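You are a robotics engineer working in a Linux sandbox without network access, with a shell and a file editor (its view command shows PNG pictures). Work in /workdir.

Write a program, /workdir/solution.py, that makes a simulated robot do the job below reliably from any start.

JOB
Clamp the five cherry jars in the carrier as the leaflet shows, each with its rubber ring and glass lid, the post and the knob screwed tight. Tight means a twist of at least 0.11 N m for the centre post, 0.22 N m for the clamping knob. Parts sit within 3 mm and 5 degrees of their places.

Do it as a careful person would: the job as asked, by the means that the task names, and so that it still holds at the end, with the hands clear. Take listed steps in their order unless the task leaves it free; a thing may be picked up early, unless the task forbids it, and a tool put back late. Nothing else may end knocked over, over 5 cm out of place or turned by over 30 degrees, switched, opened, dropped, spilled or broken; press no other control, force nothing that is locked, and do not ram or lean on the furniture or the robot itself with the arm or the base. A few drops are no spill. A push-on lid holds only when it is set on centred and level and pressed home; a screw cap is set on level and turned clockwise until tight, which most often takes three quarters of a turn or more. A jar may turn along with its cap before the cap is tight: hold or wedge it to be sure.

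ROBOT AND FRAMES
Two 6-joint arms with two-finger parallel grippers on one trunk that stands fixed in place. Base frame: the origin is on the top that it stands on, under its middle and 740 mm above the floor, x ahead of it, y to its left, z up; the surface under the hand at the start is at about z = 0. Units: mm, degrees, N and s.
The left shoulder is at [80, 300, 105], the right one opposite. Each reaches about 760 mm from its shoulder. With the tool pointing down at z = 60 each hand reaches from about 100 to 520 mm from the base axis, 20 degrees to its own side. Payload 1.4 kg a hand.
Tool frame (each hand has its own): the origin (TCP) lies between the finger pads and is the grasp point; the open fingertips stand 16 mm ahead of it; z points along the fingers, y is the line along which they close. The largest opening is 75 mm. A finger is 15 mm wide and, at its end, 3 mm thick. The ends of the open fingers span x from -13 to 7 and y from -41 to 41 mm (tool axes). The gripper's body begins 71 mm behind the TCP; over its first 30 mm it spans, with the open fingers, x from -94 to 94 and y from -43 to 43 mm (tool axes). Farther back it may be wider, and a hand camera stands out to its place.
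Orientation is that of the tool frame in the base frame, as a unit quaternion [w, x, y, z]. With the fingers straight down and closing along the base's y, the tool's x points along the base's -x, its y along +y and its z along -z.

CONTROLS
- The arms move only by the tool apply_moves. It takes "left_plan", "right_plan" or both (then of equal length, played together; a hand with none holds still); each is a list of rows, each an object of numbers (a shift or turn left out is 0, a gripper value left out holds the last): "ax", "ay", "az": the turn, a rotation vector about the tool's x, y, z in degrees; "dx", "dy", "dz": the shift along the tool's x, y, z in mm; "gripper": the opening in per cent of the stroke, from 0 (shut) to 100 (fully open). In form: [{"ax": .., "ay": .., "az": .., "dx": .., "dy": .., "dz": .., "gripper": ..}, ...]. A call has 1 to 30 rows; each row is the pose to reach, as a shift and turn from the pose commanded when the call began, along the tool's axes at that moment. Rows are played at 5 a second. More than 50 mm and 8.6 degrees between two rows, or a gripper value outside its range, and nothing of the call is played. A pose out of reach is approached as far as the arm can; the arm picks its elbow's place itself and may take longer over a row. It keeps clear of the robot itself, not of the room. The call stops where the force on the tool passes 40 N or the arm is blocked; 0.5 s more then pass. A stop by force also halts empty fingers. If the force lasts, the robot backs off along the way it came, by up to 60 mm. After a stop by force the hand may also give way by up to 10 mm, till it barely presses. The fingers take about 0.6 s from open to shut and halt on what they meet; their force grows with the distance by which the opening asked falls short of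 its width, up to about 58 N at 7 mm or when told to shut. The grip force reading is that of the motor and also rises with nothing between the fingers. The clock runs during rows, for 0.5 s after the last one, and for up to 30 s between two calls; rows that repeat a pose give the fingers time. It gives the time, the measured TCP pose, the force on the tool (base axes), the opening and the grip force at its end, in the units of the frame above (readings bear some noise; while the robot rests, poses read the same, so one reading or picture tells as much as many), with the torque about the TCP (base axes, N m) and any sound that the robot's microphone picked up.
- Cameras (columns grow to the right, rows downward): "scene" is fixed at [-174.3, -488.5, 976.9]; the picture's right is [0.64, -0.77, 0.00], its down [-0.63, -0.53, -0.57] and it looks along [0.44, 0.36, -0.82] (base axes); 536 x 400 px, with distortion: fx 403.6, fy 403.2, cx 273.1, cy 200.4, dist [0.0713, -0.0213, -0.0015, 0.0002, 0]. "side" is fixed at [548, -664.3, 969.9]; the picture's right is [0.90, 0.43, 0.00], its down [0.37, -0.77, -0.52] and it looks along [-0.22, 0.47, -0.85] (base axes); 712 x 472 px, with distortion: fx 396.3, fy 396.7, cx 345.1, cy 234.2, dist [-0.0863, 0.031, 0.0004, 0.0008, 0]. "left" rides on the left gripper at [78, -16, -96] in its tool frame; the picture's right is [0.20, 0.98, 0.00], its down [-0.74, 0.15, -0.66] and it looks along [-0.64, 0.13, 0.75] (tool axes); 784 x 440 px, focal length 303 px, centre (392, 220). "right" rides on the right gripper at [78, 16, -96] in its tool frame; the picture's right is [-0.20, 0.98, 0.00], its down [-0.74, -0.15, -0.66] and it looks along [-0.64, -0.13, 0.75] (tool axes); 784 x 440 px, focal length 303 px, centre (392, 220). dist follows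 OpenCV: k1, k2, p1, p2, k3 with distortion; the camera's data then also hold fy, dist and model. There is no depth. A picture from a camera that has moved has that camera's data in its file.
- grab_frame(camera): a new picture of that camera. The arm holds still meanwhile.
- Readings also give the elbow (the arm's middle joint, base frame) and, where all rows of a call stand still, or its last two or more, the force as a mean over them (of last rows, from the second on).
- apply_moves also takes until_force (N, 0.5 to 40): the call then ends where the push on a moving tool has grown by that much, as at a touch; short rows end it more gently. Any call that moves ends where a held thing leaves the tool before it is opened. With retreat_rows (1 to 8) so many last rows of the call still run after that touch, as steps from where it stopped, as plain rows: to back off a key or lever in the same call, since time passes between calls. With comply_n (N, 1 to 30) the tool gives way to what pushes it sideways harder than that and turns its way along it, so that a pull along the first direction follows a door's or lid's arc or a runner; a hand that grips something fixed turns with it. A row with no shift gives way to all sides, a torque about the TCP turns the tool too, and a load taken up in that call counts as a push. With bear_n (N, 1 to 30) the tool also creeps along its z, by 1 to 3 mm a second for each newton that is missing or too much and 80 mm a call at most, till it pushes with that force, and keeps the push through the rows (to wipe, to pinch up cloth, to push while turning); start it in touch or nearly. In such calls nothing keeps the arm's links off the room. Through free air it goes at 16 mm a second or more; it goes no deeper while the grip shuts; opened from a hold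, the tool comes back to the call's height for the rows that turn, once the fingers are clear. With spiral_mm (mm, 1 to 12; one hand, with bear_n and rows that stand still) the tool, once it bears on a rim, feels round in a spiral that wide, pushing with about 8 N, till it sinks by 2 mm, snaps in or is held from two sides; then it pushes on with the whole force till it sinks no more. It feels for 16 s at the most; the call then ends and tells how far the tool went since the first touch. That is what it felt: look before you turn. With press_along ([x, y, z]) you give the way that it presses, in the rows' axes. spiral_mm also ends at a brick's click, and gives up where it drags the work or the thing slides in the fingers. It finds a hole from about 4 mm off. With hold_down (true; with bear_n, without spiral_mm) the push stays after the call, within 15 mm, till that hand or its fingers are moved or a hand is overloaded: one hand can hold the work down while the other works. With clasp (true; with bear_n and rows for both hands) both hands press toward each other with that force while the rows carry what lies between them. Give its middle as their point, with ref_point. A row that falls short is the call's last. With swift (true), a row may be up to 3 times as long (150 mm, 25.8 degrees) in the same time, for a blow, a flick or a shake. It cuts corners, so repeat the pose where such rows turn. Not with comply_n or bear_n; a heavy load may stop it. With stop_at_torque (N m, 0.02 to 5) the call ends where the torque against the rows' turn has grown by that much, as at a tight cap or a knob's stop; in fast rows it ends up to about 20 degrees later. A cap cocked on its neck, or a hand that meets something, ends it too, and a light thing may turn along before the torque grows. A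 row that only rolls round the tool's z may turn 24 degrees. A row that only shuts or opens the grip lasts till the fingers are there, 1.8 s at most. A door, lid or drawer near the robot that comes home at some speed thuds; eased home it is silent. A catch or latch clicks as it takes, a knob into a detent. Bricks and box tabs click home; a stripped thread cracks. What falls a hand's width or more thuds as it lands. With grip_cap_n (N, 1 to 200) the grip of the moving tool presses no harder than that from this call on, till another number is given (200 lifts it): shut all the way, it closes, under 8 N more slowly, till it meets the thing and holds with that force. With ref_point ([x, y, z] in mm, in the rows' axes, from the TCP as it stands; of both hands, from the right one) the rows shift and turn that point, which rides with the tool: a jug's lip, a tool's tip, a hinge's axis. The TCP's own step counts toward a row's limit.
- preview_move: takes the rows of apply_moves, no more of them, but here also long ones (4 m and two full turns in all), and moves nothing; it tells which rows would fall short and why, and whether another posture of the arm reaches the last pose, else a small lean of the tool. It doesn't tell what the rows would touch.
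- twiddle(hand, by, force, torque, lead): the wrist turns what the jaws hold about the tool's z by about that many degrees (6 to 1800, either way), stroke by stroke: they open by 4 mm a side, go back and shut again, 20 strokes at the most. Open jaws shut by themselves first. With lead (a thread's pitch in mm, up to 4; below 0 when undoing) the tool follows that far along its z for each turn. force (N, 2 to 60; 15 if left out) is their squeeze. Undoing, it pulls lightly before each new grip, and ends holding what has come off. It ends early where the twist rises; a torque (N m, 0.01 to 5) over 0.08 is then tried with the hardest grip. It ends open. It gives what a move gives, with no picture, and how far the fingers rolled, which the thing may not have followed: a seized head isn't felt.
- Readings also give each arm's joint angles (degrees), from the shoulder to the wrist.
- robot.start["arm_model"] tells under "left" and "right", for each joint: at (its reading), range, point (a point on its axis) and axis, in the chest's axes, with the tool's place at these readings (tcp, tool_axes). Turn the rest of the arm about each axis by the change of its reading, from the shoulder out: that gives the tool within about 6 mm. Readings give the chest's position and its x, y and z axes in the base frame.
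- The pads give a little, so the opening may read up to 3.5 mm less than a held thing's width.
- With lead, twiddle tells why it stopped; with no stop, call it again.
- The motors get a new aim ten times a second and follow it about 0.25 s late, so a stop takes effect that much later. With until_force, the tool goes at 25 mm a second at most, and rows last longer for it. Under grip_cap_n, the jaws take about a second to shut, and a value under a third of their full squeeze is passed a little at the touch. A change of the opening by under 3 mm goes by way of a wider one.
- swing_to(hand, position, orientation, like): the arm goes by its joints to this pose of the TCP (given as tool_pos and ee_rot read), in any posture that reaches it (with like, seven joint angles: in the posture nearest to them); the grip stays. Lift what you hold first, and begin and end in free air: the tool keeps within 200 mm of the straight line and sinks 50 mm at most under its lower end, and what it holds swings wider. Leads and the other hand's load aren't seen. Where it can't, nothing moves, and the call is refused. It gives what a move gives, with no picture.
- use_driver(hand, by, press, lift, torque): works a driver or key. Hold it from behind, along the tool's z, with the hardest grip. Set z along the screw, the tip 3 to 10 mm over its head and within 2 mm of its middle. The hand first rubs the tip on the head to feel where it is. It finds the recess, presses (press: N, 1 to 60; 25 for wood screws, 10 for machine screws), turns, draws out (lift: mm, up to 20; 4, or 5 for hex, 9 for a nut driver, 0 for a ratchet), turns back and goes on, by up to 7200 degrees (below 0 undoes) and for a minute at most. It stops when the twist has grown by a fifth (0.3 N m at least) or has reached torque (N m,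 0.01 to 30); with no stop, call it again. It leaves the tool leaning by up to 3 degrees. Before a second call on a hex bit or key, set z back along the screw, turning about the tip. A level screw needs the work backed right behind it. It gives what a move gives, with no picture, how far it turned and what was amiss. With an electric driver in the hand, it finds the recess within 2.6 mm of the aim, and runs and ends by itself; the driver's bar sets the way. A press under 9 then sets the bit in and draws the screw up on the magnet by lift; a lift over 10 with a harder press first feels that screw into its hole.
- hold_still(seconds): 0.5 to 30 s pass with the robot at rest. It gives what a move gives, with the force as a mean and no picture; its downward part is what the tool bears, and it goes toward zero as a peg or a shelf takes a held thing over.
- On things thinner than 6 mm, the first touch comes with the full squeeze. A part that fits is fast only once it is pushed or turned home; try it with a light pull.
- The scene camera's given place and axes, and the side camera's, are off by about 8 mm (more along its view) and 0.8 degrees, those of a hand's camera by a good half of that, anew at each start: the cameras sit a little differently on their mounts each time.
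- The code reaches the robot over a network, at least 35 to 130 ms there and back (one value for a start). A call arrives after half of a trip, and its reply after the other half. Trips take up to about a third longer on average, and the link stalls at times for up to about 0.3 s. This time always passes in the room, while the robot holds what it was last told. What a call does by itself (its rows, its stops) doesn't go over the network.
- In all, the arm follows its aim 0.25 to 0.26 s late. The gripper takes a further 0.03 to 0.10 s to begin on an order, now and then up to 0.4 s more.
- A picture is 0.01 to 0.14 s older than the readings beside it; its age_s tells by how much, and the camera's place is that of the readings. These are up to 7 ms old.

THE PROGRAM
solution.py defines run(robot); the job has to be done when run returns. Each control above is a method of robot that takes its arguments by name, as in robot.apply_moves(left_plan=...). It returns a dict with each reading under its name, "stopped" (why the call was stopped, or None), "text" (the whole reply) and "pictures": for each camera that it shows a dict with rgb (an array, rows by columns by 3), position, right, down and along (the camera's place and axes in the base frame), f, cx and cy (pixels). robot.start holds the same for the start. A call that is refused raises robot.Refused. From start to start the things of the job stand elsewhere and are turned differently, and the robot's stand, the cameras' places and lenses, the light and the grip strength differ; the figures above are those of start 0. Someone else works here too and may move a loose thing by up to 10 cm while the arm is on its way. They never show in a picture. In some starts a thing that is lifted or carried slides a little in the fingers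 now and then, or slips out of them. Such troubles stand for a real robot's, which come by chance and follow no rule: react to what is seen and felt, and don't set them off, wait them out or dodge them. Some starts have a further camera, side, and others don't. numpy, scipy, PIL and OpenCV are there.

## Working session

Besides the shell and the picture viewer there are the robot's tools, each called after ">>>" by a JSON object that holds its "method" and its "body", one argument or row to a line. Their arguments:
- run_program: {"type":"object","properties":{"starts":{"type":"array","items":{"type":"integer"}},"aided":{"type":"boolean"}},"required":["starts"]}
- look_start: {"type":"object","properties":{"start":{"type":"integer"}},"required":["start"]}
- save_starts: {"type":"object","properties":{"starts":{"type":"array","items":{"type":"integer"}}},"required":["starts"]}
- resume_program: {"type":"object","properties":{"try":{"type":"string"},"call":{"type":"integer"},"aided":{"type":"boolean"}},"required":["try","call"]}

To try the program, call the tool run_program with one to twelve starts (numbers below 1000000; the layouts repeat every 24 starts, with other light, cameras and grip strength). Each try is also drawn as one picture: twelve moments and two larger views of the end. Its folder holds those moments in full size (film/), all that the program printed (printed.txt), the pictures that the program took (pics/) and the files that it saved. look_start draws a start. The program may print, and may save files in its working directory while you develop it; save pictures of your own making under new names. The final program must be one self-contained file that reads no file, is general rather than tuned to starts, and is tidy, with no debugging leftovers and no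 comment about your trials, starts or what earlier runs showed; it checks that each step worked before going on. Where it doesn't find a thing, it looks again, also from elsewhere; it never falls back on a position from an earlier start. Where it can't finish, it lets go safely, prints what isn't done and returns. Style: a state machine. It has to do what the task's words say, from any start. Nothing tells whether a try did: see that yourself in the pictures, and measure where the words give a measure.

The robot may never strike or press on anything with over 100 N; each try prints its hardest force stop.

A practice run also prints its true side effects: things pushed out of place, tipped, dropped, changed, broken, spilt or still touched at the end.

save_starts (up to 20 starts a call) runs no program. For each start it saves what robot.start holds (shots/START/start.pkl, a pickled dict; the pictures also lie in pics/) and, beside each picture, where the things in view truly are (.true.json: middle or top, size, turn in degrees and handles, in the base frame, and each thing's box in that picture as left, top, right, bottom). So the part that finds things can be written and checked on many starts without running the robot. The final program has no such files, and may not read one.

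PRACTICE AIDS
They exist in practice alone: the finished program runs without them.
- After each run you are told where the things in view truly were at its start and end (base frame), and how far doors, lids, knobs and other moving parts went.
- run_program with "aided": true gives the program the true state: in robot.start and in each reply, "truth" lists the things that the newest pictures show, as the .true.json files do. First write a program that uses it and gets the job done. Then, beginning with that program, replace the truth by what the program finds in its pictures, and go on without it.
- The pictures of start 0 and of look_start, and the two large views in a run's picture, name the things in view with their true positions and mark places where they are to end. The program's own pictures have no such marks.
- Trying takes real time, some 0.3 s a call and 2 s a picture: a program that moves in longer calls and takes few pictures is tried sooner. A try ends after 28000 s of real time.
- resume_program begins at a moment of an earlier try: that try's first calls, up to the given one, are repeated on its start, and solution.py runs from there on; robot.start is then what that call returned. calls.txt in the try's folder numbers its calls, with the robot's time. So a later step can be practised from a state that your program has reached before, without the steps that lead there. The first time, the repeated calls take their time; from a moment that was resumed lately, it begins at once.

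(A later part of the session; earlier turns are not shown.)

```bash
cd /workdir && cat src/f_scene.py src/g_room.py
```

```text
# ---------------------------------------------------------------- finding and following things in pictures

TABLE_STEP, TABLE_CORNER, TABLE_SIZE = 2.5, np.array([-120., -900.]), (370, 720)

# Per kind: height at which it shows best from above, inner and outer radius there, radius that tells its turn.
FOOTPRINTS = {"carrier": (22, 28, 34, POCKET_RADIUS), "ring": (2, 23, 29, 33), "lid": (9, 0, 27, 0),
              "star": (6, 0, 22, 45), "jar": (45, 0, 24, 0), "washer": (7, 0, 12, 0), "knob": (17, 0, 17, 0),
              "stand": (10, 0, 26, 0)}


def flat(xy, yaw=0.):
    """Sigma of a thing that stays level on what it stands on."""
    return [xy, xy, 0, 0, 0, yaw]


def from_above(image, camera, height):
    """The image laid onto a level plane, with x along its columns and y along its rows."""
    plane = inv(camera)[:3] @ np.array([[TABLE_STEP, 0, TABLE_CORNER[0]], [0, TABLE_STEP, TABLE_CORNER[1]],
                                        [0, 0, height], [0, 0, 1]])
    lens = np.array([[FOCAL, 0, CENTRE[0]], [0, FOCAL, CENTRE[1]], [0, 0, 1]])
    laid = cv2.warpPerspective(image, lens @ plane, TABLE_SIZE, flags=cv2.INTER_LINEAR | cv2.WARP_INVERSE_MAP)
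    depth = plane[2, 0] * np.arange(TABLE_SIZE[0]) + plane[2, 1] * np.arange(TABLE_SIZE[1])[:, None] + plane[2, 2]
    return laid * ((depth > 40) & (depth < 640))


def band(inner, outer):
    """Averaging kernel over a circular band, and the direction of each of its cells."""
    reach = int(outer / TABLE_STEP) + 1
    y, x = np.mgrid[-reach:reach + 1, -reach:reach + 1] * TABLE_STEP
    cells = (np.hypot(x, y) >= inner) & (np.hypot(x, y) <= outer)
    return cells / cells.sum(), np.arctan2(y, x)


def candidates(picture, camera, kind, floor):
    """Poses at which the picture suggests a thing of this kind standing on that level, best first."""
    height, inner, outer, turn_radius = FOOTPRINTS[kind]
    kernel, direction = band(inner, outer)
    yaws = np.arange(0, PERIOD[kind], 4.) if turn_radius else np.zeros(1)
    spokes = polar(turn_radius / TABLE_STEP, yaws[:, None] + np.arange(0, 360, PERIOD[kind] or 360)).transpose(1, 2, 0)
    if kind == "carrier":
        laid = from_above(np.log(picture.smooth.mean(2) + 40), camera, floor + height)
        gx, gy = cv2.Scharr(laid, -1, 1, 0) / 32, cv2.Scharr(laid, -1, 0, 1) / 32
        energy = gx ** 2 + gy ** 2 + 3e-4
        laid = (cv2.filter2D((gx ** 2 - gy ** 2) / energy, -1, kernel * np.cos(2 * direction))
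                + cv2.filter2D(2 * gx * gy / energy, -1, kernel * np.sin(2 * direction)))
        laid = cv2.dilate(laid, np.ones((3, 3), np.uint8))
        response = np.max([np.mean([np.roll(laid, -np.round(spoke[::-1]).astype(int), (0, 1)) for spoke in five], 0)
                           for five in spokes], 0)
    else:
        laid = from_above(picture.map(kind) * ~picture.hidden, camera, floor + height)
        response = cv2.filter2D(laid, -1, kernel) - cv2.filter2D(laid, -1, band(outer + 5, outer + 12)[0])
    response = blurred(response, 1)
    peaks = np.argwhere((response == cv2.dilate(response, np.ones((17, 17), np.uint8))) & (response > .2))
    for row, column in sorted(peaks, key=lambda peak: -response[tuple(peak)])[:2 + 2 * COUNT[kind]]:
        yaw = yaws[sample(laid, spokes + [column, row]).sum(1).argmax()]
        yield upright([*(TABLE_CORNER + TABLE_STEP * np.array([column, row])), floor], yaw)


LEAFLET_LEAN, LEAFLET_STEP = 29.5, 4.
# The leaflet's drawings: across, up, radius, darkness.
LEAFLET_BLOTS = [(-101, 52, 37, .5), (101, 52, 34, 1), (-152, 130, 28, .4), (-50, 133, 29, .6), (50, 112, 18, .6),
                 (152, 112, 16, .5), (150, 145, 11, 1.5), (-152, 222, 31, .6), (-52, 212, 23, .4), (50, 220, 28, .4),
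                 (150, 220, 28, .3)] + [(across, 289, 9, .6) for across in range(-190, 90, 14)]


def find_leaflet(views):
    """Pose of the leaflet's lower edge, from (picture, camera pose) pairs."""
    up, across = np.mgrid[0:308:LEAFLET_STEP, -212:213:LEAFLET_STEP]
    pattern = np.max([darkness * (np.hypot(across - a, up - b) < radius) for a, b, radius, darkness in LEAFLET_BLOTS], 0)
    pattern = blurred(pattern.astype(np.float32), 1)
    pattern -= blurred(pattern, 6)
    maps = []
    for picture, camera in views:
        light, shown = np.clip(picture.colour[2], -1.5, .3), (~picture.hidden).astype(np.float32)
        maps.append((np.dstack([blurred(light, 1), shown]), inv(camera)))
    lens = np.array([[FOCAL, 0, CENTRE[0]], [0, FOCAL, CENTRE[1]], [0, 0, 1]])
    grid = np.array([[0, 0, 0], [-LEAFLET_STEP, 0, 720], [0, LEAFLET_STEP, 0], [0, 0, 1]])

    def best_at(x, yaw):
        frame, total = upright([x, 0, 0], yaw), 0
        for image, view in maps:
            plane = view[:3] @ frame @ turn(Y, LEAFLET_LEAN) @ grid
            laid = cv2.warpPerspective(image, lens @ plane, (361, len(up)), flags=cv2.INTER_LINEAR | cv2.WARP_INVERSE_MAP)
            shown = (laid[..., 1] > .99) & (plane[2, 0] * np.arange(361) + plane[2, 1] * up[:, :1] / LEAFLET_STEP + plane[2, 2] > 60)
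            shown = shown.astype(np.float32)
            total += shown * np.clip(blurred(laid[..., 0] * shown, 6) / (blurred(shown, 6) + 1e-6) - laid[..., 0], -.3, .3)
        scores = cv2.matchTemplate(total, pattern, cv2.TM_CCORR)[0]
        return scores.max() * (1 - .01 * abs(yaw)), x, yaw, frame @ shift(y=720 - 212 - LEAFLET_STEP * scores.argmax())
    best = max((best_at(x, 0) for x in range(400, 760, 12)), key=lambda hit: hit[0])
    for step in (2, 1):
        best = max((best_at(best[1] + 4 * step * i, best[2] + 2 * step * j) for i in (-1, 0, 1) for j in (-1, 0, 1)), key=lambda hit: hit[0])
    return best[3]


def to_easel(leaflet, points):
    """Distance, or a little less, from points to the wedge that the leaflet stands as."""
    x, y, z = np.moveaxis(apply(inv(leaflet), points), -1, 0)
    sine, cosine = polar(1, LEAFLET_LEAN)[::-1]
    return np.maximum.reduce([z * sine - x * cosine - 4, np.abs(y) - 216, z - 275, x - 260])


class Scene:
    """The arms and things as far as the hand cameras have shown them."""

    def __init__(self):
        self.belief = Belief()
        self.arms = {hand: Arm(self.belief, hand) for hand in SIDE}
        for arm in self.arms.values():
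            arm.trust_usual_posture()
        self.things, self.leaflet, self.rack = [], None, np.zeros((0, 4))

    def all(self, kind):
        return [thing for thing in self.things if thing.kind == kind]

    def one(self, kind):
        return next(iter(self.all(kind)), None)

    def wall(self):
        """How far ahead there is room for certain."""
        return max([690.] + [thing.at[0] + 45 for thing in self.things])

    def add(self, kind, pose, sigma, parent=None):
        self.things.append(Thing(self.belief, kind, pose, sigma, parent))
        return self.things[-1]

    def forget(self, thing):
        for child in [other for other in self.things if other.parent is thing]:
            self.forget(child)
        self.things.remove(thing)
        self.belief.dismiss(thing)

    def picture_of(self, arm, shot):
        """A Picture for a camera's reply; the arm is taken to the readings that came with it."""
        camera = shift(*shot["position"])
        camera[:3, :3] = Rotation.from_matrix(np.transpose([shot["right"], shot["down"], shot["along"]])).as_matrix()
        arm.moved_to(inverse(arm.hand, camera @ inv(nominal_mount(arm.hand))))
        picture = Picture(shot["rgb"], np.median(arm.tints, 0) if arm.tints else None)
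        picture.hidden = finger_mask(arm.mount, arm.gap)
        return picture

    def link(self, arm, thing):
        """Matrix from the filter's errors to the step of a thing against the arm's camera."""
        return adjoint(inv(thing.pose)) @ (thing.jacobian() - arm.jacobian())

    def fit(self, arm, picture, kind, pose, covariance, skip=None):
        view = inv(arm.camera)
        T = view @ pose
        middle, size = apply(T, np.array([[0, 0, HEIGHT[kind] / 2]]))[0], np.hypot(RADIUS[kind], HEIGHT[kind] / 2)
        others = []
        for other in self.things:
            if other is not skip and other.credit > .5:
                place = view @ other.pose
                centre = apply(place, np.array([[0, 0, HEIGHT[other.kind] / 2]]))[0]
                reach = np.hypot(RADIUS[other.kind], HEIGHT[other.kind] / 2)
                along = np.clip(centre @ middle / (middle @ middle), 0, 1)
                if norm(centre - along * middle) < reach + size * along:
                    others.append((other.kind, place))
        return Fit(picture, kind, T, covariance, others)

    def accept(self, arm, thing, fit):
        self.belief.update(self.link(arm, thing), fit.information, fit.pull)
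        thing.credit = min(max(thing.credit, 0) + 2 * fit.quality * fit.outline.share, 4)
        thing.seen = True

    def measure(self, arm, picture, thing, doubt=None):
        """Fit a thing where it is expected, or within doubt (a sigma) of there; a good fit corrects the belief."""
        covariance = self.belief.spread(self.link(arm, thing)) + (0 if doubt is None else thing.noise(doubt))
        fit = self.fit(arm, picture, thing.kind, thing.pose, covariance, thing)
        if fit.good:
            if doubt is not None:
                thing.loosen(doubt)
            self.accept(arm, thing, fit)
        return fit

    def follow(self, arm, picture):
        """Measure all known things in the picture, the ones that show best first."""
        places = {thing: (inv(arm.camera) @ thing.pose)[:3, 3] for thing in self.things}
        for thing in sorted(self.things, key=lambda thing: (norm(places[thing]) - RADIUS[thing.kind]) * TRICKY.get(thing.kind, 1)):
            thing.seen = False
            if shows_well(arm.camera, thing.at) or norm(places[thing]) < 200:
                fit = self.measure(arm, picture, thing)
                if fit.absent:
                    thing.credit = min(thing.credit, 2) - 200 / max(norm(places[thing]), 200)

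    def sight(self, arm, picture, kind):
        """Guess and fit for each thing of a kind that stands loose in the picture and was not seen there yet."""
        for floor in (RACK_HEIGHT, 0.)[kind != "ring":1 + (self.leaflet is not None or kind != "ring")]:
            for pose in candidates(picture, arm.camera, kind, floor):
                taken = any(thing.seen and overlap(kind, pose, thing) for thing in self.things)
                if not taken and self.possible(arm, pose[:3, 3]):
                    doubt = np.add(flat(7 if kind == "jar" else 4, 4 * bool(PERIOD[kind])), [0, 0, 4, 1, 1, 0])
                    stale = next((thing for thing in self.all(kind) if overlap(kind, pose, thing)), None)
                    fit = self.fit(arm, picture, kind, pose, np.diag(doubt ** 2), stale)
                    if fit.good and fit.outline.share > .5:
                        yield pose, fit

    def discover(self, arm, picture, kinds):
        """Add the things of these kinds that the picture shows and that are not known yet."""
        for kind in kinds:
            for pose, fit in self.sight(arm, picture, kind):
                self.accept(arm, self.add(kind, pose, unplaced(kind)), fit)

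    def possible(self, arm, point):
        """Whether a place is within reach, in good view, and clear of the robot's feet and the leaflet."""
        reach = min(norm((point - base_of(hand))[:2]) for hand in SIDE)
        ray = np.linspace(arm.camera[:3, 3], point, 30)
        return (70 < reach < 720 and norm(point[:2]) > 65 and shows_well(arm.camera, point)
                and (self.leaflet is None or to_easel(self.leaflet, ray).min() > 0))

    def prune(self, spare=0):
        """Forget the loose things that are least borne out where they overlap others or are too many."""
        kept = []
        for thing in sorted(self.things, key=lambda thing: (thing.parent is None, -thing.credit)):
            many = sum(other.kind == thing.kind for other in kept) >= COUNT[thing.kind] + spare * (thing.credit > 0)
            clash = any(overlap(thing.kind, thing.pose, other) for other in kept if other.parent is None)
            if thing.parent is None and (many or clash):
                self.forget(thing)
            else:
                kept.append(thing)

    def survey(self, shots):
        """Build the scene from (arm, camera reply) pairs: find the things, then measure them all afresh."""
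        start = self.belief.covariance.copy()
        for arm in self.arms.values():
            pictures = [Picture(shot["rgb"]) for owner, shot in shots if owner is arm]
            arm.tints, arm.mount = [picture.tint for picture in pictures], find_mount(arm.hand, pictures, arm.gap)
        views = []
        for arm, shot in shots:
            picture = self.picture_of(arm, shot)
            self.follow(arm, picture)
            self.discover(arm, picture, FOOTPRINTS)
            self.prune(spare=3)
            views.append((picture, arm, arm.q))
        self.leaflet = find_leaflet([(picture, arm.true_pose(q) @ arm.mount) for picture, arm, q in views])
        for thing in [thing for thing in self.things if to_easel(self.leaflet, thing.at[None])[0] < -10]:
            self.forget(thing)
        self.prune(spare=1)
        self.belief.covariance = np.pad(start / 2, (0, len(self.belief.covariance) - len(start)))
        for thing in self.things:
            thing.put(thing.local, flat(8, 3 * bool(PERIOD[thing.kind])))
            thing.credit = min(thing.credit, .6)
        for picture, arm, q in views:
            arm.moved_to(q)
            self.follow(arm, picture)
        self.prune()
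        rings = np.array(sorted((ring.at for ring in self.all("ring")), key=lambda at: at[1]))
        if len(rings) > 1:
            along = (rings[-1] - rings[0]) / norm(rings[-1] - rings[0])
            self.rack = np.array([[*at[:2], 17, RACK_HEIGHT]
                                  for at in segment(rings[0] - 30 * along, rings[-1] + 30 * along, 10)[0]])


def unplaced(kind):
    return np.add(flat(50, 30 * bool(PERIOD[kind])), [0, 0, .1, .05, .05, 0])


def shows_well(camera, point):
    """Whether a place is near enough, and seen steeply enough, to be measured."""
    ray = point - camera[:3, 3]
    return norm(ray) < 540 and -ray[2] > .3 * norm(ray) and ray @ camera[:3, 2] > 0


def overlap(kind, pose, thing):
    """Whether a thing of this kind at this pose would stand in another one's place."""
    radii = [min(RADIUS[k], 30) if k == "star" else RADIUS[k] for k in (kind, thing.kind)]
    return norm((pose[:3, 3] - thing.at)[:2]) < .8 * sum(radii) and thing.at[2] < 40


# ---------------------------------------------------------------- keeping clear of the room

OPEN = 75.
# Sections of a finger: place along the tool, rear edge, thickness.
FINGER_SECTIONS = [(16, -4.4, 2.8), (9, -11, 4), (2, -17, 5), (-5, -23, 6.3), (-11, -29, 7.4), (-24, -40, 12.5),
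                   (-36, -53, 17.5), (-48, -70, 22.5), (-60, -94, 24.3), (-72, -94, 24.3)]
FINGER = np.array([[x, y, z] for z, rear, thick in FINGER_SECTIONS
                   for x in np.linspace(rear, 7, 2 + int((7 - rear) / 13)) for y in (0, thick)])
BODY_BALLS = np.array([[x, y, -86, 15] for x in (-78, -55, -32, -9) for y in (-32, 0, 32)]
                      + [[-44, 0, z, 36] for z in (-112, -140, -166)])
CAMERA_BALLS = np.array([[x, y, -11, 13] for x in (-12, 12) for y in (-12, 12)] + [[0, 34, -22, 11], [0, 58, -30, 11]])
MAST = [0, 0, 58, 1500]


def hand_balls(hand):
    """Balls (centre and radius, tool frame) that cover a gripper's body and camera."""
    return np.vstack([BODY_BALLS, np.c_[apply(nominal_mount(hand), CAMERA_BALLS[:, :3]), CAMERA_BALLS[:, 3]]])


def arm_balls(arm, q):
    """Centres and radii of balls that cover an arm, fingers aside."""
    frames = arm.true_links(q)
    shoulder, elbow, wrist = (frame[..., None, :3, 3] for frame in frames[1:4])
    hand = hand_balls(arm.hand)
    along = np.array([0, .25, .5, .75, 1])[:, None]
    centres = [apply(frames[6], hand[:, :3]), frames[4][..., None, :3, 3], elbow + (wrist - elbow) * along,
               shoulder + (elbow - shoulder) * along[2:4]]
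    return np.concatenate(centres, -2), np.r_[hand[:, 3], 42, 52, 38, 38, 38, 48, 42, 42]


def finger_points(gap):
    return np.vstack([(FINGER + [0, gap / 2, 0]) * [1, side, 1] for side in (1, -1)])


def skin(kind):
    """Points on the rims of a kind's columns."""
    return np.array([[*(polar(radius, angle) + [x, y]), z] for x, y, radius, top in COLUMNS[kind]
                     for angle in np.linspace(0, 360, 3 + int(radius / 2.5), endpoint=False)
                     for z in np.linspace(0, top, 1 + int(top / 30 + .75))])


def columns_of(kind, pose):
    """Upright columns (x, y, radius, top) that cover a thing at this pose."""
    if tilt_of(pose) > 12:
        points = apply(pose, skin(kind))
        return np.c_[points[:, :2], np.full(len(points), 5), points[:, 2]]
    columns = np.array(COLUMNS[kind], float)
    tops = apply(pose, columns[:, [0, 1, 3]])
    return np.c_[tops[:, :2], columns[:, 2], tops[:, 2]]


def to_columns(points, columns):
    """Distance from each point to the nearest column."""
    low, high = np.nanmin(points, (0, 1)) - 110, np.nanmax(points, (0, 1)) + 110
    near = ((columns[:, :2] + columns[:, 2:3] > low[:2]) & (columns[:, :2] - columns[:, 2:3] < high[:2])).all(1)
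    x, y, radius, top = columns[near & (columns[:, 3] > low[2])].T.astype(np.float32)
    points = points.astype(np.float32)
    out = np.hypot(points[..., :1] - x, points[..., 1:2] - y) - radius
    over = points[..., 2:] - top
    return np.where((out > 0) & (over > 0), np.hypot(out, over), np.maximum(out, over)).min(-1, initial=110)


class Room:
    """What one arm has to keep clear of. Fingers and load may touch the snug things, and then the table too."""

    def __init__(self, scene, arm, gap=None, snug=(), gone=(), empty=False):
        self.arm, self.snug = arm, bool(snug)
        self.points = finger_points(arm.gap if gap is None else gap)
        load = None if empty else arm.held
        self.level = load.local if load and load.kind == "jar" else None
        if load:
            self.points = np.vstack([self.points, apply(load.local, skin(load.kind))])
        things = [thing for thing in scene.things if thing.kind in COLUMNS and thing is not arm.held and thing not in gone]
        columns = {thing: columns_of(thing.kind, thing.pose) for thing in things}
        other = scene.arms[OTHER[arm.hand]]
        fixed = np.vstack([MAST, [*base_of(other.hand)[:2], 55, 140], scene.rack])
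        self.everything = np.vstack([fixed, *columns.values()])
        self.others = np.vstack([fixed[:2] if snug else fixed, [*base_of(arm.hand)[:2], 45, 130],
                                 *[columns[thing] for thing in things if thing not in snug]])
        self.leaflet, self.wall = scene.leaflet, scene.wall()
        centres, radii = arm_balls(other, other.q)
        self.other_arm = np.vstack([centres, apply(other.pose, np.array([[-10., 0, -25]]))]), np.r_[radii, 60]

    def to_furniture(self, points):
        distance = self.wall - points[..., 0]
        if self.leaflet is not None:
            distance = np.minimum(distance, to_easel(self.leaflet, points))
        centres, radii = self.other_arm
        near = norm(centres - points.mean(-2, keepdims=True)).min(0) < 450
        if near.any():
            apart = norm(points[..., ::3, None, :] - centres[near]) - radii[near] - 25
            distance[..., ::3] = np.minimum(distance[..., ::3], apart.min(-1))
        return distance

    def clearance(self, qs):
        """Least distance to anything for each set of joint angles; far below zero beyond the joints' range."""
        qs = np.reshape(qs, (-1, 6))
        result, valid = np.full(len(qs), -99.), joint_room(qs) > 0
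        if valid.any():
            centres, radii = arm_balls(self.arm, qs[valid])
            body = np.minimum.reduce([to_columns(centres, self.everything), centres[..., 2],
                                      self.to_furniture(centres)]) - radii
            points = apply(self.arm.true_pose(qs[valid]), self.points)
            tips = np.minimum.reduce([to_columns(points, self.others), points[..., 2] + 50 * self.snug,
                                      self.to_furniture(points)])
            result[valid] = np.minimum(body.min(1), tips.min(1))
        return result

    def levelled(self, qs):
        """The same postures, but with a held jar kept upright."""
        if self.level is None:
            return qs
        load = self.arm.true_pose(qs) @ self.level
        return self.arm.joints_for(shift(*load[:, :3, 3].T) @ turn(Z, yaw_of(load)) @ inv(self.level))

    def line(self, a, b):
        qs = np.linspace(a, b, 3 + int(effort(a, b) / 14))
        qs[1:-1] = self.levelled(qs[1:-1])
        return qs

    def vias(self, a, b, count):
        """Postures to pass through: above and beside both ends, and high ones between them."""
        rng = np.random.default_rng(count)
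        steps = np.array([[0, 0, z] for z in (15, 35, 60, 95)]
                         + [[*polar(r, angle), z] for angle in range(0, 360, 45) for r, z in ((60, 10), (110, 45))])
        near = [self.arm.joints_for(shift(*steps.T) @ self.arm.true_pose(q)) for q in (a, b)]
        between = a + (b - a) * rng.uniform(0, 1, (count, 1)) + rng.normal(0, 1, (count, 6)) * [14, 16, 14, 14, 10, 20]
        between = np.clip(between - [0, 12, 0, 4, 0, 0], Q_LOW + 4, Q_HIGH - 4)
        qs = np.vstack(near + [self.levelled(between)])
        clear = self.clearance(qs) * (joint_room(qs) > 1)
        return qs[(clear > 15) | (clear > 3) & (np.arange(len(qs)) < 2 * len(steps))]

    def route(self, a, b):
        """Postures from a to b with as much room as a short way allows, or None. Ways are checked only as needed."""
        least = min(5, *(self.clearance([a, b]) - 1.5))
        for count in (30, 120):
            nodes = np.vstack([a, b, self.vias(a, b, count)])
            cost, checked = effort(nodes[:, None], nodes[None]) * 1.25 + 25, set()
            while len(checked) < 5 * count:
                total, previous = dijkstra(cost, indices=1, return_predecessors=True)
                if not np.isfinite(total[0]):
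                    break
                path = [0]
                while path[-1] != 1:
                    path.append(previous[path[-1]])
                fresh = [edge for edge in zip(path, path[1:]) if edge not in checked]
                if not fresh:
                    return np.vstack([a] + [self.line(nodes[i], nodes[j])[1:] for i, j in zip(path, path[1:])])
                for i, j in fresh:
                    clear = self.clearance(self.line(nodes[i], nodes[j]))
                    price = effort(nodes[i], nodes[j]) * np.mean(1 + 12 * np.exp(-np.maximum(clear, 0) / 9)) + 25
                    cost[i, j] = cost[j, i] = price if clear[1:-1].min() > least else np.inf
                    checked.add((i, j))
        return None


def effort(a, b):
    """About how far the hand's parts travel between two postures."""
    return norm((a - b) * [7, 7, 6, 4, 3, 2])
```

```bash
cd /workdir && cat src/h_body.py src/i_grasp.py dev/hook.py dev/e1.py dev/x.py dev/load.py dev/show.py; tail -15 runs/012_start0/calls.txt; ls runs/012_start0
```

```text
# ---------------------------------------------------------------- moving

ROW_KEYS = ("dx", "dy", "dz", "ax", "ay", "az")


class Trouble(Exception):
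    """A step did not go as planned."""


def paced(hand, qs, steps):
    """Rows along a run of postures, each at most its step (mm) long, with a gentle start and end."""
    poses = forward(hand, qs)
    moves = vector_of(inv(poses[:-1]) @ poses[1:])
    steps = np.broadcast_to(steps, len(qs))
    lengths = np.maximum(norm(moves[:, :3]), 5.6 * norm(moves[:, 3:])) / np.minimum(steps[:-1], steps[1:])
    along = np.r_[0, np.cumsum(lengths + 1e-6)]
    weights = np.ones(int(along[-1]) + 2)
    weights[[0, -1]] = .5
    stops = np.cumsum(weights) / weights.sum() * along[-1]
    return np.stack([np.interp(stops, along, joint) for joint in qs.T], 1)


class Body:
    """The robot's controls, in terms of where the tools truly are."""

    def __init__(self, robot, scene):
        self.robot, self.scene = robot, scene
        self.take(robot.start)

    def take(self, reply):
        self.reply = reply
        for hand, arm in self.scene.arms.items():
            read = shift(*reply[hand + "_tool_pos"])
            read[:3, :3] = Rotation.from_quat(np.roll(reply[hand + "_ee_rot"], -1)).as_matrix()
            arm.moved_to(inverse(hand, read))
            arm.gap = reply[hand + "_finger_gap"]
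        return reply

    def play(self, arm, qs, gap=None, **options):
        """One row for each posture. Rows count from the measured pose, which takes out any lasting lag."""
        if not np.isfinite(qs).all():
            raise Trouble("a pose is out of reach")
        aim = forward(arm.hand, arm.q)
        for start in range(0, len(qs), 30):
            poses = forward(arm.hand, qs[start:start + 30])
            rows = [dict(zip(ROW_KEYS, map(float, step))) for step in vector_of(inv(aim) @ poses)]
            if gap is not None:
                rows = [dict(row, gripper=min(100 * gap / OPEN, 100.)) for row in rows]
            if self.take(self.robot.apply_moves(**{arm.hand + "_plan": rows}, **options))["stopped"]:
                return False
            aim = poses[-1]
        return True

    def glide(self, arm, pose, step=15., **options):
        """Move the tool in a straight line."""
        start = arm.pose
        way = difference(pose, start)
        qs = arm.joints_for(np.array([nudged(start, part * way) for part in np.linspace(0, 1, 9)]))
        if not np.isfinite(qs).all():
            raise Trouble("a pose is out of reach")
        rows = paced(arm.hand, qs, step)
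        return self.play(arm, np.vstack([rows, rows[-1]]), **options)

    def settle(self, arm, pose, within, tries=4):
        """Correct the tool's pose till the readings put it within so many mm of the one asked for."""
        for _ in range(tries):
            error = difference(pose, arm.pose)
            if max(norm(error[:2]), abs(error[2]) / 2, norm(error[3:]) / 1.5) < within:
                return True
            if not self.glide(arm, pose):
                break
        return False

    def travel(self, arm, goal, short=0., gap=None):
        """Go to a posture by a clear way, or stop so far short of it."""
        room = Room(self.scene, arm, gap=max(gap or 0, arm.gap))
        qs = room.route(arm.q, goal)
        if qs is None:
            raise Trouble("no clear way")
        if short:
            left = norm(forward(arm.hand, qs)[:, :3, 3] - forward(arm.hand, goal)[:3, 3]) + effort(qs, goal) / 4
            qs = qs[:max(np.argmax(left < 1.25 * short), 1)]
        if len(qs) > 1:
            rows = paced(arm.hand, qs, np.clip(room.clearance(qs), 10, 30 if arm.held else 42))
            if not self.play(arm, np.vstack([rows, rows[-1]]), gap):
                raise Trouble("the arm was stopped on its way")

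    def grip(self, arm, gap, force=200.):
        self.play(arm, np.tile(arm.q, (2, 1)), gap, grip_cap_n=force)

    def shoot(self, arm):
        return self.robot.grab_frame(camera=arm.hand)["pictures"][arm.hand]


# ---------------------------------------------------------------- choosing grasps

class Grip(NamedTuple):
    width: float    # of the part between the pads
    tip: float      # height of the lowest fingertip over the part's underside
    depth: float    # where along the fingers the part's axis crosses the pads
    force: float
    over: float     # height of the hand above its grasp before it comes down
    lift: float     # straight up after the grasp
    hover: float    # height of the part above its place while it is lined up


GRIPS = {"post": Grip(20.2, 55, 3, 200, 25, 26, 11),
         "jar": Grip(56, 36, 4, 40, 48, 25, 23),
         "ring": Grip(57, -1.5, 12.5, 2, 25, 20, 16),
         "lid": Grip(56.6, 2.5, 11, 25, 28, 20, 9),
         "star": Grip(26.8, 8, 8, 40, 32, 20, 60),
         "washer": Grip(24, 2, 11.5, 25, 28, 20, 36),
         "knob": Grip(35.5, 10, 8, 40, 30, 20, 26)}
PITCHES = np.array([-20., -10, 0, 8, 16, 24, 31, 38, 45, 52])


def grasp_of(kind, yaw, pitch):
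    """Tool pose in a part's frame: the pads stay upright while the hand leans forward by pitch."""
    grip, (cosine, sine) = GRIPS[kind], polar(1, pitch)
    ahead = .06 * pitch
    height = grip.tip + (16 - grip.depth) * cosine + np.maximum((7 - ahead) * sine, (-4.4 - ahead) * sine)
    return shift(z=height) @ turn(Z, yaw) @ turn(Y, -pitch) @ DOWN @ shift(-ahead, 0, -grip.depth)


def grasp_yaws(kind):
    yaws = np.arange(0, 360, 7.2)
    return yaws[np.abs(np.abs(wrap(yaws, 180)) - 47) < 14] if kind == "ring" else yaws


def merit(room, tools, heights):
    """How well the arm fits at each tool pose and so far above it; below zero it does not."""
    qs = room.arm.joints_for(shift(z=np.array(heights, float))[:, None] @ tools)
    slack = joint_room(qs).min(0)
    result = np.full(len(tools), -1.)
    reached = slack > 1.5
    if reached.any():
        clear = room.clearance(qs[:, reached]).reshape(len(heights), -1).min(0)
        result[reached] = np.where(clear > 1.5, (1 - np.exp(-clear / 8)) * (1 - np.exp(-slack[reached] / 4)), -1)
    return result


def approach_gap(kind):
    return min(GRIPS[kind].width + 24, OPEN)


def release_gap(kind):
    return GRIPS[kind].width + 9


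def pick_merits(scene, arm, thing, yaws, pitches):
    grip = GRIPS[thing.kind]
    room = Room(scene, arm, approach_gap(thing.kind), snug=[thing, thing.parent], gone=[thing])
    return merit(room, thing.pose @ grasp_of(thing.kind, yaws, pitches), (0, grip.lift, grip.over))


def place_merits(scene, arm, thing, tools, snug):
    room = Room(scene, arm, release_gap(thing.kind), snug=snug, gone=[thing], empty=True)
    return merit(room, tools, (0, GRIPS[thing.kind].hover / 2, GRIPS[thing.kind].hover + 2))


# ================= DEV HOOKS =================
import pickle, time, os, io
np.set_printoptions(precision=2, suppress=True, linewidth=170)
class _P(pickle.Pickler):
    def persistent_id(s, o):
        if isinstance(o, type) and o.__name__ in ('Scene','Belief','Arm','Thing','Body','Job','Plan','Place','Grip','Spot') : return o.__name__
        if isinstance(o, Counted): return 'ROBOT'
class _U(pickle.Unpickler):
    def persistent_load(s, n): return globals().get(n)
def dump(o, f):
    with open(f, 'wb') as h: _P(h).dump(o)
def undump(f): return _U(open(f, 'rb')).load()
class Counted:
    def __init__(s, r, n=0): s.r = r; s.n = n; s.start = r.start; s.Refused = r.Refused; s.last = r.start; s.log = []; s.truth = r.start.get('truth')
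    def __getattr__(s, k):
        f = getattr(s.r, k)
        def g(**kw):
            out = f(**kw); s.n += 1
            if k != 'grab_frame': s.last = out
            s.truth = out.get('truth') or s.truth
            s.log.append((s.n, k, kw, {a: b for a, b in out.items() if a != 'pictures'}))
            return out
        return g
def _wrap_epoch(name):
    f = getattr(Thing, name)
    def g(s, *a, **k):
        s.epoch = getattr(s, 'epoch', 0) + 1; s.uid = getattr(s, 'uid', None) or time.time_ns()
        return f(s, *a, **k)
    setattr(Thing, name, g)
_wrap_epoch('put'); _wrap_epoch('loosen')
SV=[(25,-12,78,70,0,0),(22,0,95,80,-45,90),(0,15,75,82,-45,90),(-6,-16,104,83,10,85),(-30,8,85,82,-45,90),(-58,-3,95,83,-42,90),(-88,12,72,82,-40,105),(-45,-18,104,83,-10,-85),(-6,15,78,81,44,-105)]
M={'right':np.ones(6),'left':np.array([-1,1,1,1,-1,-1])}
PARK=np.array([-45,-15,80,70,0,0.])
def sweep(b,arm,q):
    rows=paced(arm.hand,np.linspace(arm.q,q,20),44); b.play(arm,np.vstack([rows,rows[-1]]))
def survey(b):
    sc=b.scene; shots=[]
    for h,arm in sc.arms.items():
        sweep(b,arm,np.array([arm.q[0],-5,72,70,0,0])); sweep(b,arm,M[h]*PARK)
    for h,arm in sc.arms.items():
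        for q in SV: sweep(b,arm,M[h]*q); shots.append((arm,b.shoot(arm)))
        sweep(b,arm,M[h]*PARK)
    sc.survey([shots[i] for i in [1,2,3,4,5,6,7,8,10,11,12,13,14,15,16,17,0,9]])
    sc.add('post',shift(z=7),[.7,.7,.5,1,1,17],sc.one('stand')).credit=1
    b.take(b.reply)
def look(b,arm,tag=''):
    s=b.shoot(arm); dump((b.scene,arm.hand,s,tag),f'look{b.robot.n:04d}.pkl')
    pic=b.scene.picture_of(arm,s); b.scene.follow(arm,pic); return pic
def say(b,arm,tag):
    r=b.reply; h=arm.hand
    print(b.robot.n,tag,'p',arm.pose[:3,3],'F',r[h+'_force'],'T',r[h+'_ft_torque'],'gap',r[h+'_finger_gap'],r[h+'_gripper_force'],r['stopped'] or '')
def extra(r):
    print('   TEXT:',' | '.join(l for l in r['text'].split('\n') if not l.startswith(('left_','right_','chest','time'))))
def pick(b,arm,thing,target,snug,pitches=PITCHES,yaws=None,free=True,go=True):
    sc=b.scene; k=thing.kind; g=GRIPS[k]
    yaws=grasp_yaws(k) if yaws is None else yaws
    Y_,P_=[a.ravel() for a in np.meshgrid(yaws,pitches)]
    m=pick_merits(sc,arm,thing,Y_,P_).reshape(len(pitches),-1)
    if free:
        Y2,P2=[a.ravel() for a in np.meshgrid(np.arange(0,360,7.2),pitches)]
        m2=place_merits(sc,arm,thing,target@grasp_of(k,Y2,P2),snug).reshape(len(pitches),-1).max(1,keepdims=True)
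    else: m2=place_merits(sc,arm,thing,target@grasp_of(k,Y_,P_),snug).reshape(len(pitches),-1)
    tot=np.where(np.minimum(m,m2)>0,m*m2*(1-np.abs(pitches)[:,None]/200),-1).ravel(); i=tot.argmax()
    print('grasp',k,thing.at,'yaw',Y_[i],'pitch',P_[i],'merit',tot[i]); assert tot[i]>0
    y0=yaw_of(thing.pose); at=lambda:upright(thing.at,y0 if k=='post' else yaw_of(thing.pose))@grasp_of(k,Y_[i],P_[i]); over=lambda:shift(z=g.over)@at()
    b.travel(arm,arm.joints_for(over()),90,approach_gap(k)); look(b,arm,'approach'); print(' seen',thing.seen,thing.at)
    b.travel(arm,arm.joints_for(over()),0,approach_gap(k)); look(b,arm,'over'); print(' seen',thing.seen,thing.at,yaw_of(thing.pose))
    b.glide(arm,at()); b.settle(arm,at(),.8); say(b,arm,'at grasp'); look(b,arm,'at grasp'); print(' miss',difference(at(),arm.pose))
    b.settle(arm,at(),.8)
    if go: close(b,arm,thing)
def close(b,arm,thing,force=None):
    g=GRIPS[thing.kind]
    b.grip(arm,0,force or g.force); say(b,arm,'shut')
    local=inv(arm.pose)@thing.pose; local[1,3]*=.2
    thing.put(local,[1.2,.7,1.2,1,2,2*bool(PERIOD[thing.kind])],arm); arm.held=thing
    b.glide(arm,shift(z=g.lift)@arm.pose,8); say(b,arm,'lifted'); look(b,arm,'lifted'); print(' held',thing.seen,difference(thing.local,local))
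def hover(b,arm,place,snug,free=True):
    sc=b.scene; thing=arm.held; g=GRIPS[thing.kind]
    yaws=np.arange(0,360,5.) if free else np.zeros(1)
    m=place_merits(sc,arm,thing,place()@turn(Z,yaws)@inv(thing.local),snug); yaw=yaws[m.argmax()]; print('place yaw',yaw,m.max())
    goal=lambda h=0:shift(z=h)@place()@turn(Z,yaw)@inv(thing.local)
    b.travel(arm,arm.joints_for(goal(g.hover+2)),90); look(b,arm,'near')
    b.travel(arm,arm.joints_for(goal(g.hover+2)))
    for i in range(3):
        look(b,arm,'hover'); e=difference(goal(g.hover),arm.pose); print(' hover',thing.seen,[s.seen for s in snug],e)
        if i and norm(e[:2])<.5: break
        b.settle(arm,goal(g.hover),.4)
    return goal
def release(b,arm,parent,rise=30):
    thing=arm.held; b.grip(arm,release_gap(thing.kind)); say(b,arm,'open')
    thing.put(inv(parent.pose)@thing.pose,[1.5,1.5,1.5,2,2,3*bool(PERIOD[thing.kind])],parent); arm.held=None
    b.glide(arm,shift(z=rise)@arm.pose,10); look(b,arm,'released'); print(' released',thing.seen,vector_of(thing.local))
def save(b,name): dump((b.scene,b.robot.n),name+'.pkl'); print('CHECKPOINT',name,b.robot.n)
def restore(robot,f):
    sc,n=undump('/workdir/runs/'+f); return Body(Counted(robot,n),sc)
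def guard(f):
    def run(robot):
        global BODY
        try: f(robot)
        finally: pickle.dump(BODY.robot.log,open('log.pkl','wb'))
    return run
@guard
def run(robot):
    global BODY
    BODY=b=restore(robot,'011_start0/post_down.pkl'); sc=b.scene
    arm=sc.arms['right']; post,car=sc.one('post'),sc.one('carrier')
    for by in (720,360,360,360):
        r=b.take(b.robot.twiddle(hand='right',by=by,force=20,torque=.2,lead=1.25)); say(b,arm,'twiddle'); extra(r)
        post.put(shift(z=9),[1,1,2,2,2,20],car); arm.held=None; car.loosen(flat(2,5)); look(b,arm,'twiddled'); print('   rel',post.seen,car.seen,vector_of(post.local),vector_of(car.pose),r['time'])
    save(b,'post_done')
import os; os.environ['OMP_NUM_THREADS']='1'; os.environ['OPENBLAS_NUM_THREADS']='1'
import json,pickle,time,glob,sys
for _f in sorted(glob.glob('src/[ab]_*.py'))+['dev/dims.py']+sorted(glob.glob('src/[c-z]_*.py'))+['dev/viz.py','dev/hook.py']: exec(compile(open('/workdir/'+_f).read(),_f,'exec'))
np.set_printoptions(precision=2,suppress=True,linewidth=170)
def draw(im,ol,scale=1,col=None):
    for (x,y),s in zip(ol.pixels,ol.coloured): cv2.circle(im,(int(round((x+.5)*scale-.5)),int(round((y+.5)*scale-.5))),0 if scale<2.5 else 1,col or((0,255,255) if s else (255,0,255)),-1)
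def crop(rgb,ols,t='',S=380):
    p=np.vstack([o.pixels for o in ols]); c=(p.min(0)+p.max(0))/2; w=max((p.max(0)-p.min(0)).max()*1.25,50); k=S/w
    im=cv2.warpAffine(rgb,np.array([[k,0,S/2-k*c[0]],[0,k,S/2-k*c[1]]]),(S,S),flags=cv2.INTER_CUBIC)
    for o in ols:
        for q,s in zip(o.pixels,o.coloured): cv2.circle(im,tuple(np.round((q-c)*k+S/2).astype(int).tolist()),1 if k>2 else 0,(0,255,255) if s else (255,0,255),-1)
    return lab(im,t)
def cam_of(p):
    T=shift(*p['position']); T[:3,:3]=Rotation.from_matrix(np.array([p['right'],p['down'],p['along']]).T).as_matrix(); return T
def truth_things(tr):
    out=[]
    for t in tr:
        k=t['name'].split()[1]; p=np.array(list(t['centre'][:2])+[t['foot_top_z'][0]],float); y=t['yaw']
        if k=='ring': p[:2]-=polar(4.5,y)
        if k in('carrier','star'): y+=90
        out.append((k,upright(p,y)))
    return out
def adj(T):
    A=np.zeros((6,6)); R=T[:3,:3]; A[:3,:3]=A[3:,3:]=R; A[:3,3:]=np.radians(np.cross(T[:3,3],R.T).T); return A
exec(open('dev/load.py').read())
def replay(f,scale=1,box=(0,0,784,440),do=True,raw=False):
    sc,h,s,tag=undump(f)[:4]; arm=sc.arms[h]; pic=sc.picture_of(arm,s)
    if do: sc.follow(arm,pic)
    x0,y0,x1,y1=box; im=cv2.resize(s['rgb'],None,fx=scale,fy=scale,interpolation=cv2.INTER_CUBIC)
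    view=inv(arm.pose@arm.mount)
    for t in sc.things*(not raw):
        T=view@t.pose
        if T[2,3]<-50 or norm(T[:3,3])>500: continue
        o=Outline(pic,t.kind,T,[(u.kind,view@u.pose) for u in sc.things if u is not t and norm(u.at-t.at)<150])
        if len(o.points): draw(im,o,scale,(0,255,255) if t.seen else (255,0,255))
    return lab(im[int(y0*scale):int(y1*scale),int(x0*scale):int(x1*scale)],f'{f[-8:-4]} {tag}')
if __name__=='__main__':
    run=glob.glob(f'runs/{sys.argv[1]}*')[0]; fs=sorted(glob.glob(run+'/look*.pkl'))
    a=sys.argv[2]; raw='r' in a; a=a.strip('r')
    if '-' in a: lo,hi=map(int,a.split('-')); fs=[f for f in fs if lo<=int(f[-8:-4])<=hi]
    elif a!='all': fs=[f for f in fs if int(f[-8:-4]) in map(int,a.split(','))]
    scale=float(sys.argv[3]) if len(sys.argv)>3 else 1; box=eval(sys.argv[4]) if len(sys.argv)>4 else (150,0,650,400)
    sheet([replay(f,scale,box,raw=raw) for f in fs],max(int(1620/((box[2]-box[0])*scale)),1),'tmp/a.png'); print([f[-8:-4] for f in fs])
76 133.8 s apply_moves
77 134.9 s apply_moves
78 136.1 s apply_moves
79 137.2 s apply_moves
80 138.4 s apply_moves
81 139.6 s apply_moves
82 139.6 s grab_frame
83 182.2 s twiddle
84 182.2 s grab_frame
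85 211.6 s twiddle
86 211.6 s grab_frame
87 249.4 s twiddle
88 249.4 s grab_frame
89 262.6 s twiddle
90 262.7 s grab_frame
calls.txt
film
film.png
log.pkl
look0084.pkl
look0086.pkl
look0088.pkl
look0090.pkl
pics
post_done.pkl
printed.txt
solution.py
```

View /workdir/runs/012_start0/film.png

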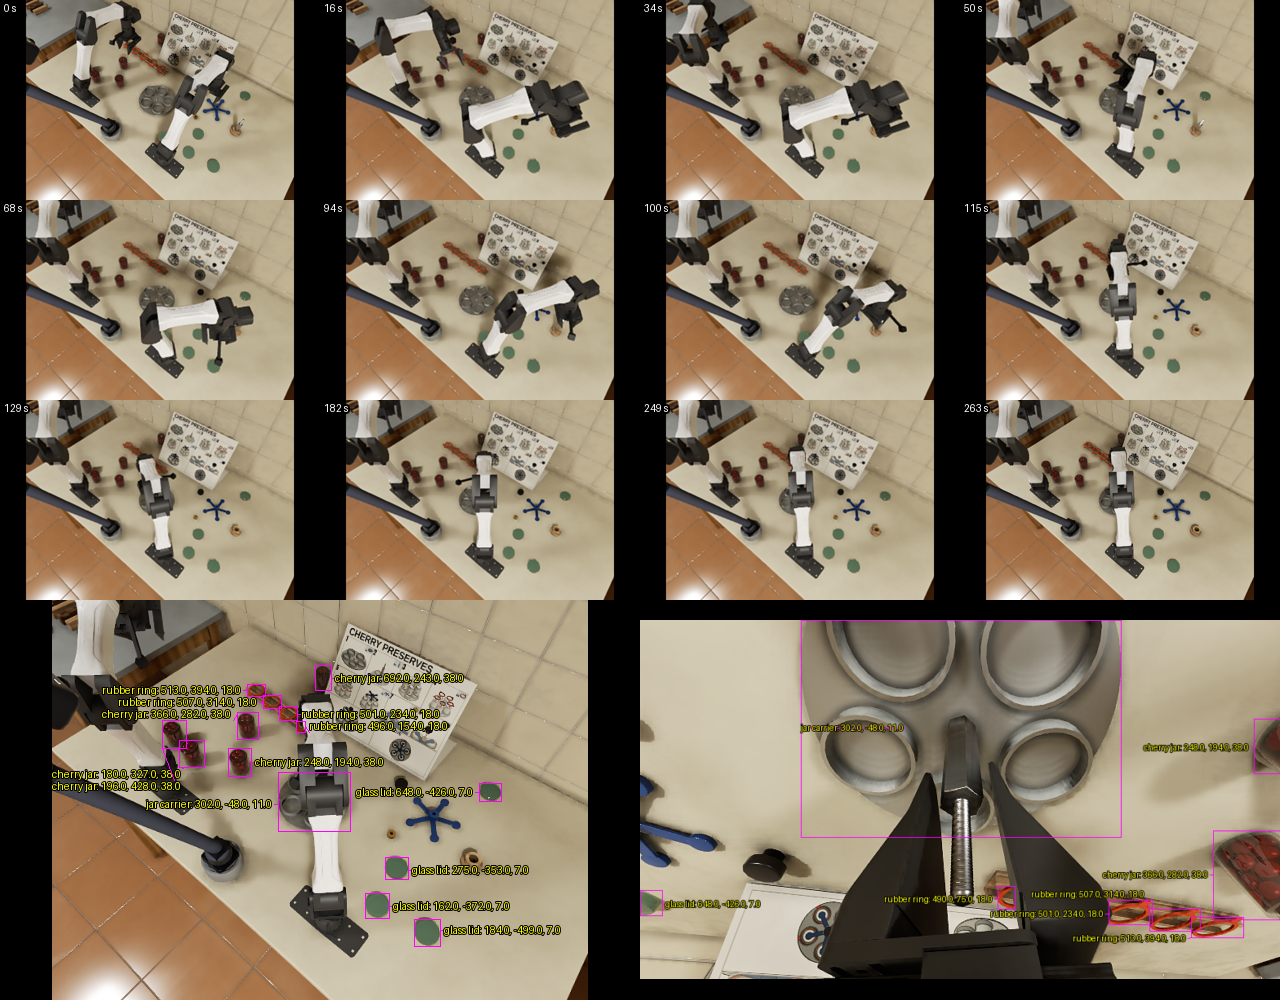

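```bash
cd /workdir && cat runs/012_start0/printed.txt | cut -c1-400; cat runs/011_start0/printed.txt | cut -c1-220; head -c 1800 start0/pics/000_scene.json; ls pics start0/pics shots | head -70
```

```text
83 twiddle p [298.42 -47.86  79.16] F [-2.3, -2.2, -1.0] T [-0.03, -0.03, -0.01] gap 29.2 0.0 
   TEXT: fingers rolled: 720.0 | strokes: 5
   rel True True [ 0.32 -0.31  8.97 -0.35 -0.34 -7.15] [303.57 -49.36   0.15   0.11  -0.     9.76] 182.2
85 twiddle p [301.8  -49.33  78.28] F [-0.9, -0.3, -0.1] T [-0.04, -0.03, -0.01] gap 29.2 0.0 
   TEXT: fingers rolled: 360.0 | strokes: 3
   rel True True [ 0.06 -0.17  8.8  -0.55 -0.58 -7.53] [303.41 -49.48   0.15   0.11  -0.     9.76] 211.6
87 twiddle p [302.74 -48.7   81.35] F [1.9, 2.0, -0.2] T [0.03, 0.0, 0.02] gap 29.2 0.0 
   TEXT: fingers rolled: 360.0 | strokes: 4
   rel True True [ 0.12 -0.05  7.97  0.17 -0.85 -5.65] [303.06 -49.14   0.15   0.11  -0.     9.61] 249.4
89 twiddle p [303.41 -49.16  81.14] F [0.2, 0.4, -0.1] T [0.0, -0.01, 0.0] gap 29.5 0.0 the twist at the wrist rose to the torque asked for
   TEXT: fingers rolled: 0.0 | strokes: 2 | stopped: the twist at the wrist rose to the torque asked for
   rel True True [ 0.32  0.03  7.21  0.08 -0.72 -9.71] [303.19 -49.3    0.15   0.11  -0.     9.63] 262.6
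CHECKPOINT post_done 90
CHECKPOINT survey 44
grasp post [ 415.08 -493.46    7.  ] yaw 79.2 pitch 0.0 merit 0.9739902260745891
 seen True [ 415.14 -493.13    6.98]
 seen True [ 415.08 -492.95    7.07] -12.978658156391406
53 at grasp p [ 415.84 -492.49   78.22] F [0.4, -0.8, -0.2] T [-0.01, 0.0, 0.03] gap 43.9 0.0 
 miss [-0.67 -0.1  -0.01  0.06  0.1  -0.23]
55 shut p [ 416.02 -493.05   78.57] F [0.0, -0.6, 0.2] T [-0.05, -0.04, -0.02] gap 17.6 58.2 
56 lifted p [ 415.47 -491.66  101.36] F [0.3, -0.7, -3.2] T [-0.03, -0.02, -0.05] gap 17.6 58.1 
 held True [ 0.24  0.1   0.55 -0.16  0.09 -0.83]
CHECKPOINT post_held 57
place yaw 50.0 0.9952590268895917
 hover True [False] [-1.97 -3.25 -3.29 -0.59  0.13  0.12]
 hover True [False] [ 0.54  1.1  -1.01  0.1   0.23 -0.08]
 hover True [False] [ 0.94 -0.65  1.01  0.03  0.05  0.12]
CHECKPOINT post_hover 75
76 down 7 p [302.81 -48.36  87.23] F [-0.7, -0.5, -0.8] T [-0.02, 0.04, 0.05] gap 17.6 57.8 
   rel [-0.69  0.37 15.15  0.06  0.53 50.01]
77 down 5 p [302.7  -48.46  83.75] F [1.7, 4.0, 0.9] T [-0.31, 0.23, 0.0] gap 17.6 58.7 
   rel [-0.18  0.61 11.68  0.08 -0.06 50.13]
78 down 3 p [303.19 -49.05  83.65] F [3.0, 4.0, 3.6] T [-0.4, 0.28, 0.01] gap 17.6 58.2 
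   rel [ 0.4   0.02 11.57  0.07 -0.23 50.  ]
79 down 1 p [303.01 -49.08  82.97] F [-1.6, -1.8, 3.6] T [-0.04, 0.05, 0.04] gap 17.6 58.3 
   rel [ 0.23  0.02 10.89  0.07 -0.23 49.89]
80 down -1 p [303.06 -49.3   82.31] F [0.0, 2.4, 14.5] T [-0.21, 0.42, -0.02] gap 17.6 58.0 
   rel [ 0.45 -0.46 10.24 -0.2  -0.3  49.9 ]
81 down -3 p [302.93 -49.54  81.26] F [-3.1, 3.9, 22.6] T [-0.37, 0.42, -0.05] gap 17.6 58.0 
   rel [ 0.92 -0.67  9.2  -0.41 -0.78 50.16]
   TEXT: right joints allow a turn about the tool's z of: [220.0, -20.0]
   rel [-0.31 -0.67  9.48 -0.47 -0.7  50.26]
CHECKPOINT post_down 82
83 twiddle p [299.08 -47.62  79.59] F [0.5, 0.2, 0.2] T [0.0, -0.02, -0.02] gap 29.2 0.1 
   TEXT: fingers rolled: 720.0 | strokes: 5
   rel True True [ 0.28 -0.34  9.11 -0.37 -0.4  -7.53] [302.98 -48.91   0.15   0.11  -0.     9.88]
{"position": [-174.3, -488.5, 976.9], "right": [0.6393, -0.7689, 0.0], "down": [-0.6334, -0.5266, -0.5669], "along": [0.4359, 0.3625, -0.8238], "f": 403.6, "cx": 273.1, "cy": 200.4, "fy": 403.2, "dist": [0.0713, -0.0213, -0.0015, 0.0002, 0], "model": "radial", "age_s": 0.102}pics:

shots:
0
1
10
1003
11
12
123456
13
14
15
16
17
18
19
2
20
2020
21
22
23
24
3
30005
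31337
4
400006
4242
49
5
555555
6
654321
7
74
777
8
88888
9
900001
98765

start0/pics:
000_left.json
000_left.png
000_right.json
000_right.png
000_scene.json
000_scene.png
000_side.json
000_side.png
```

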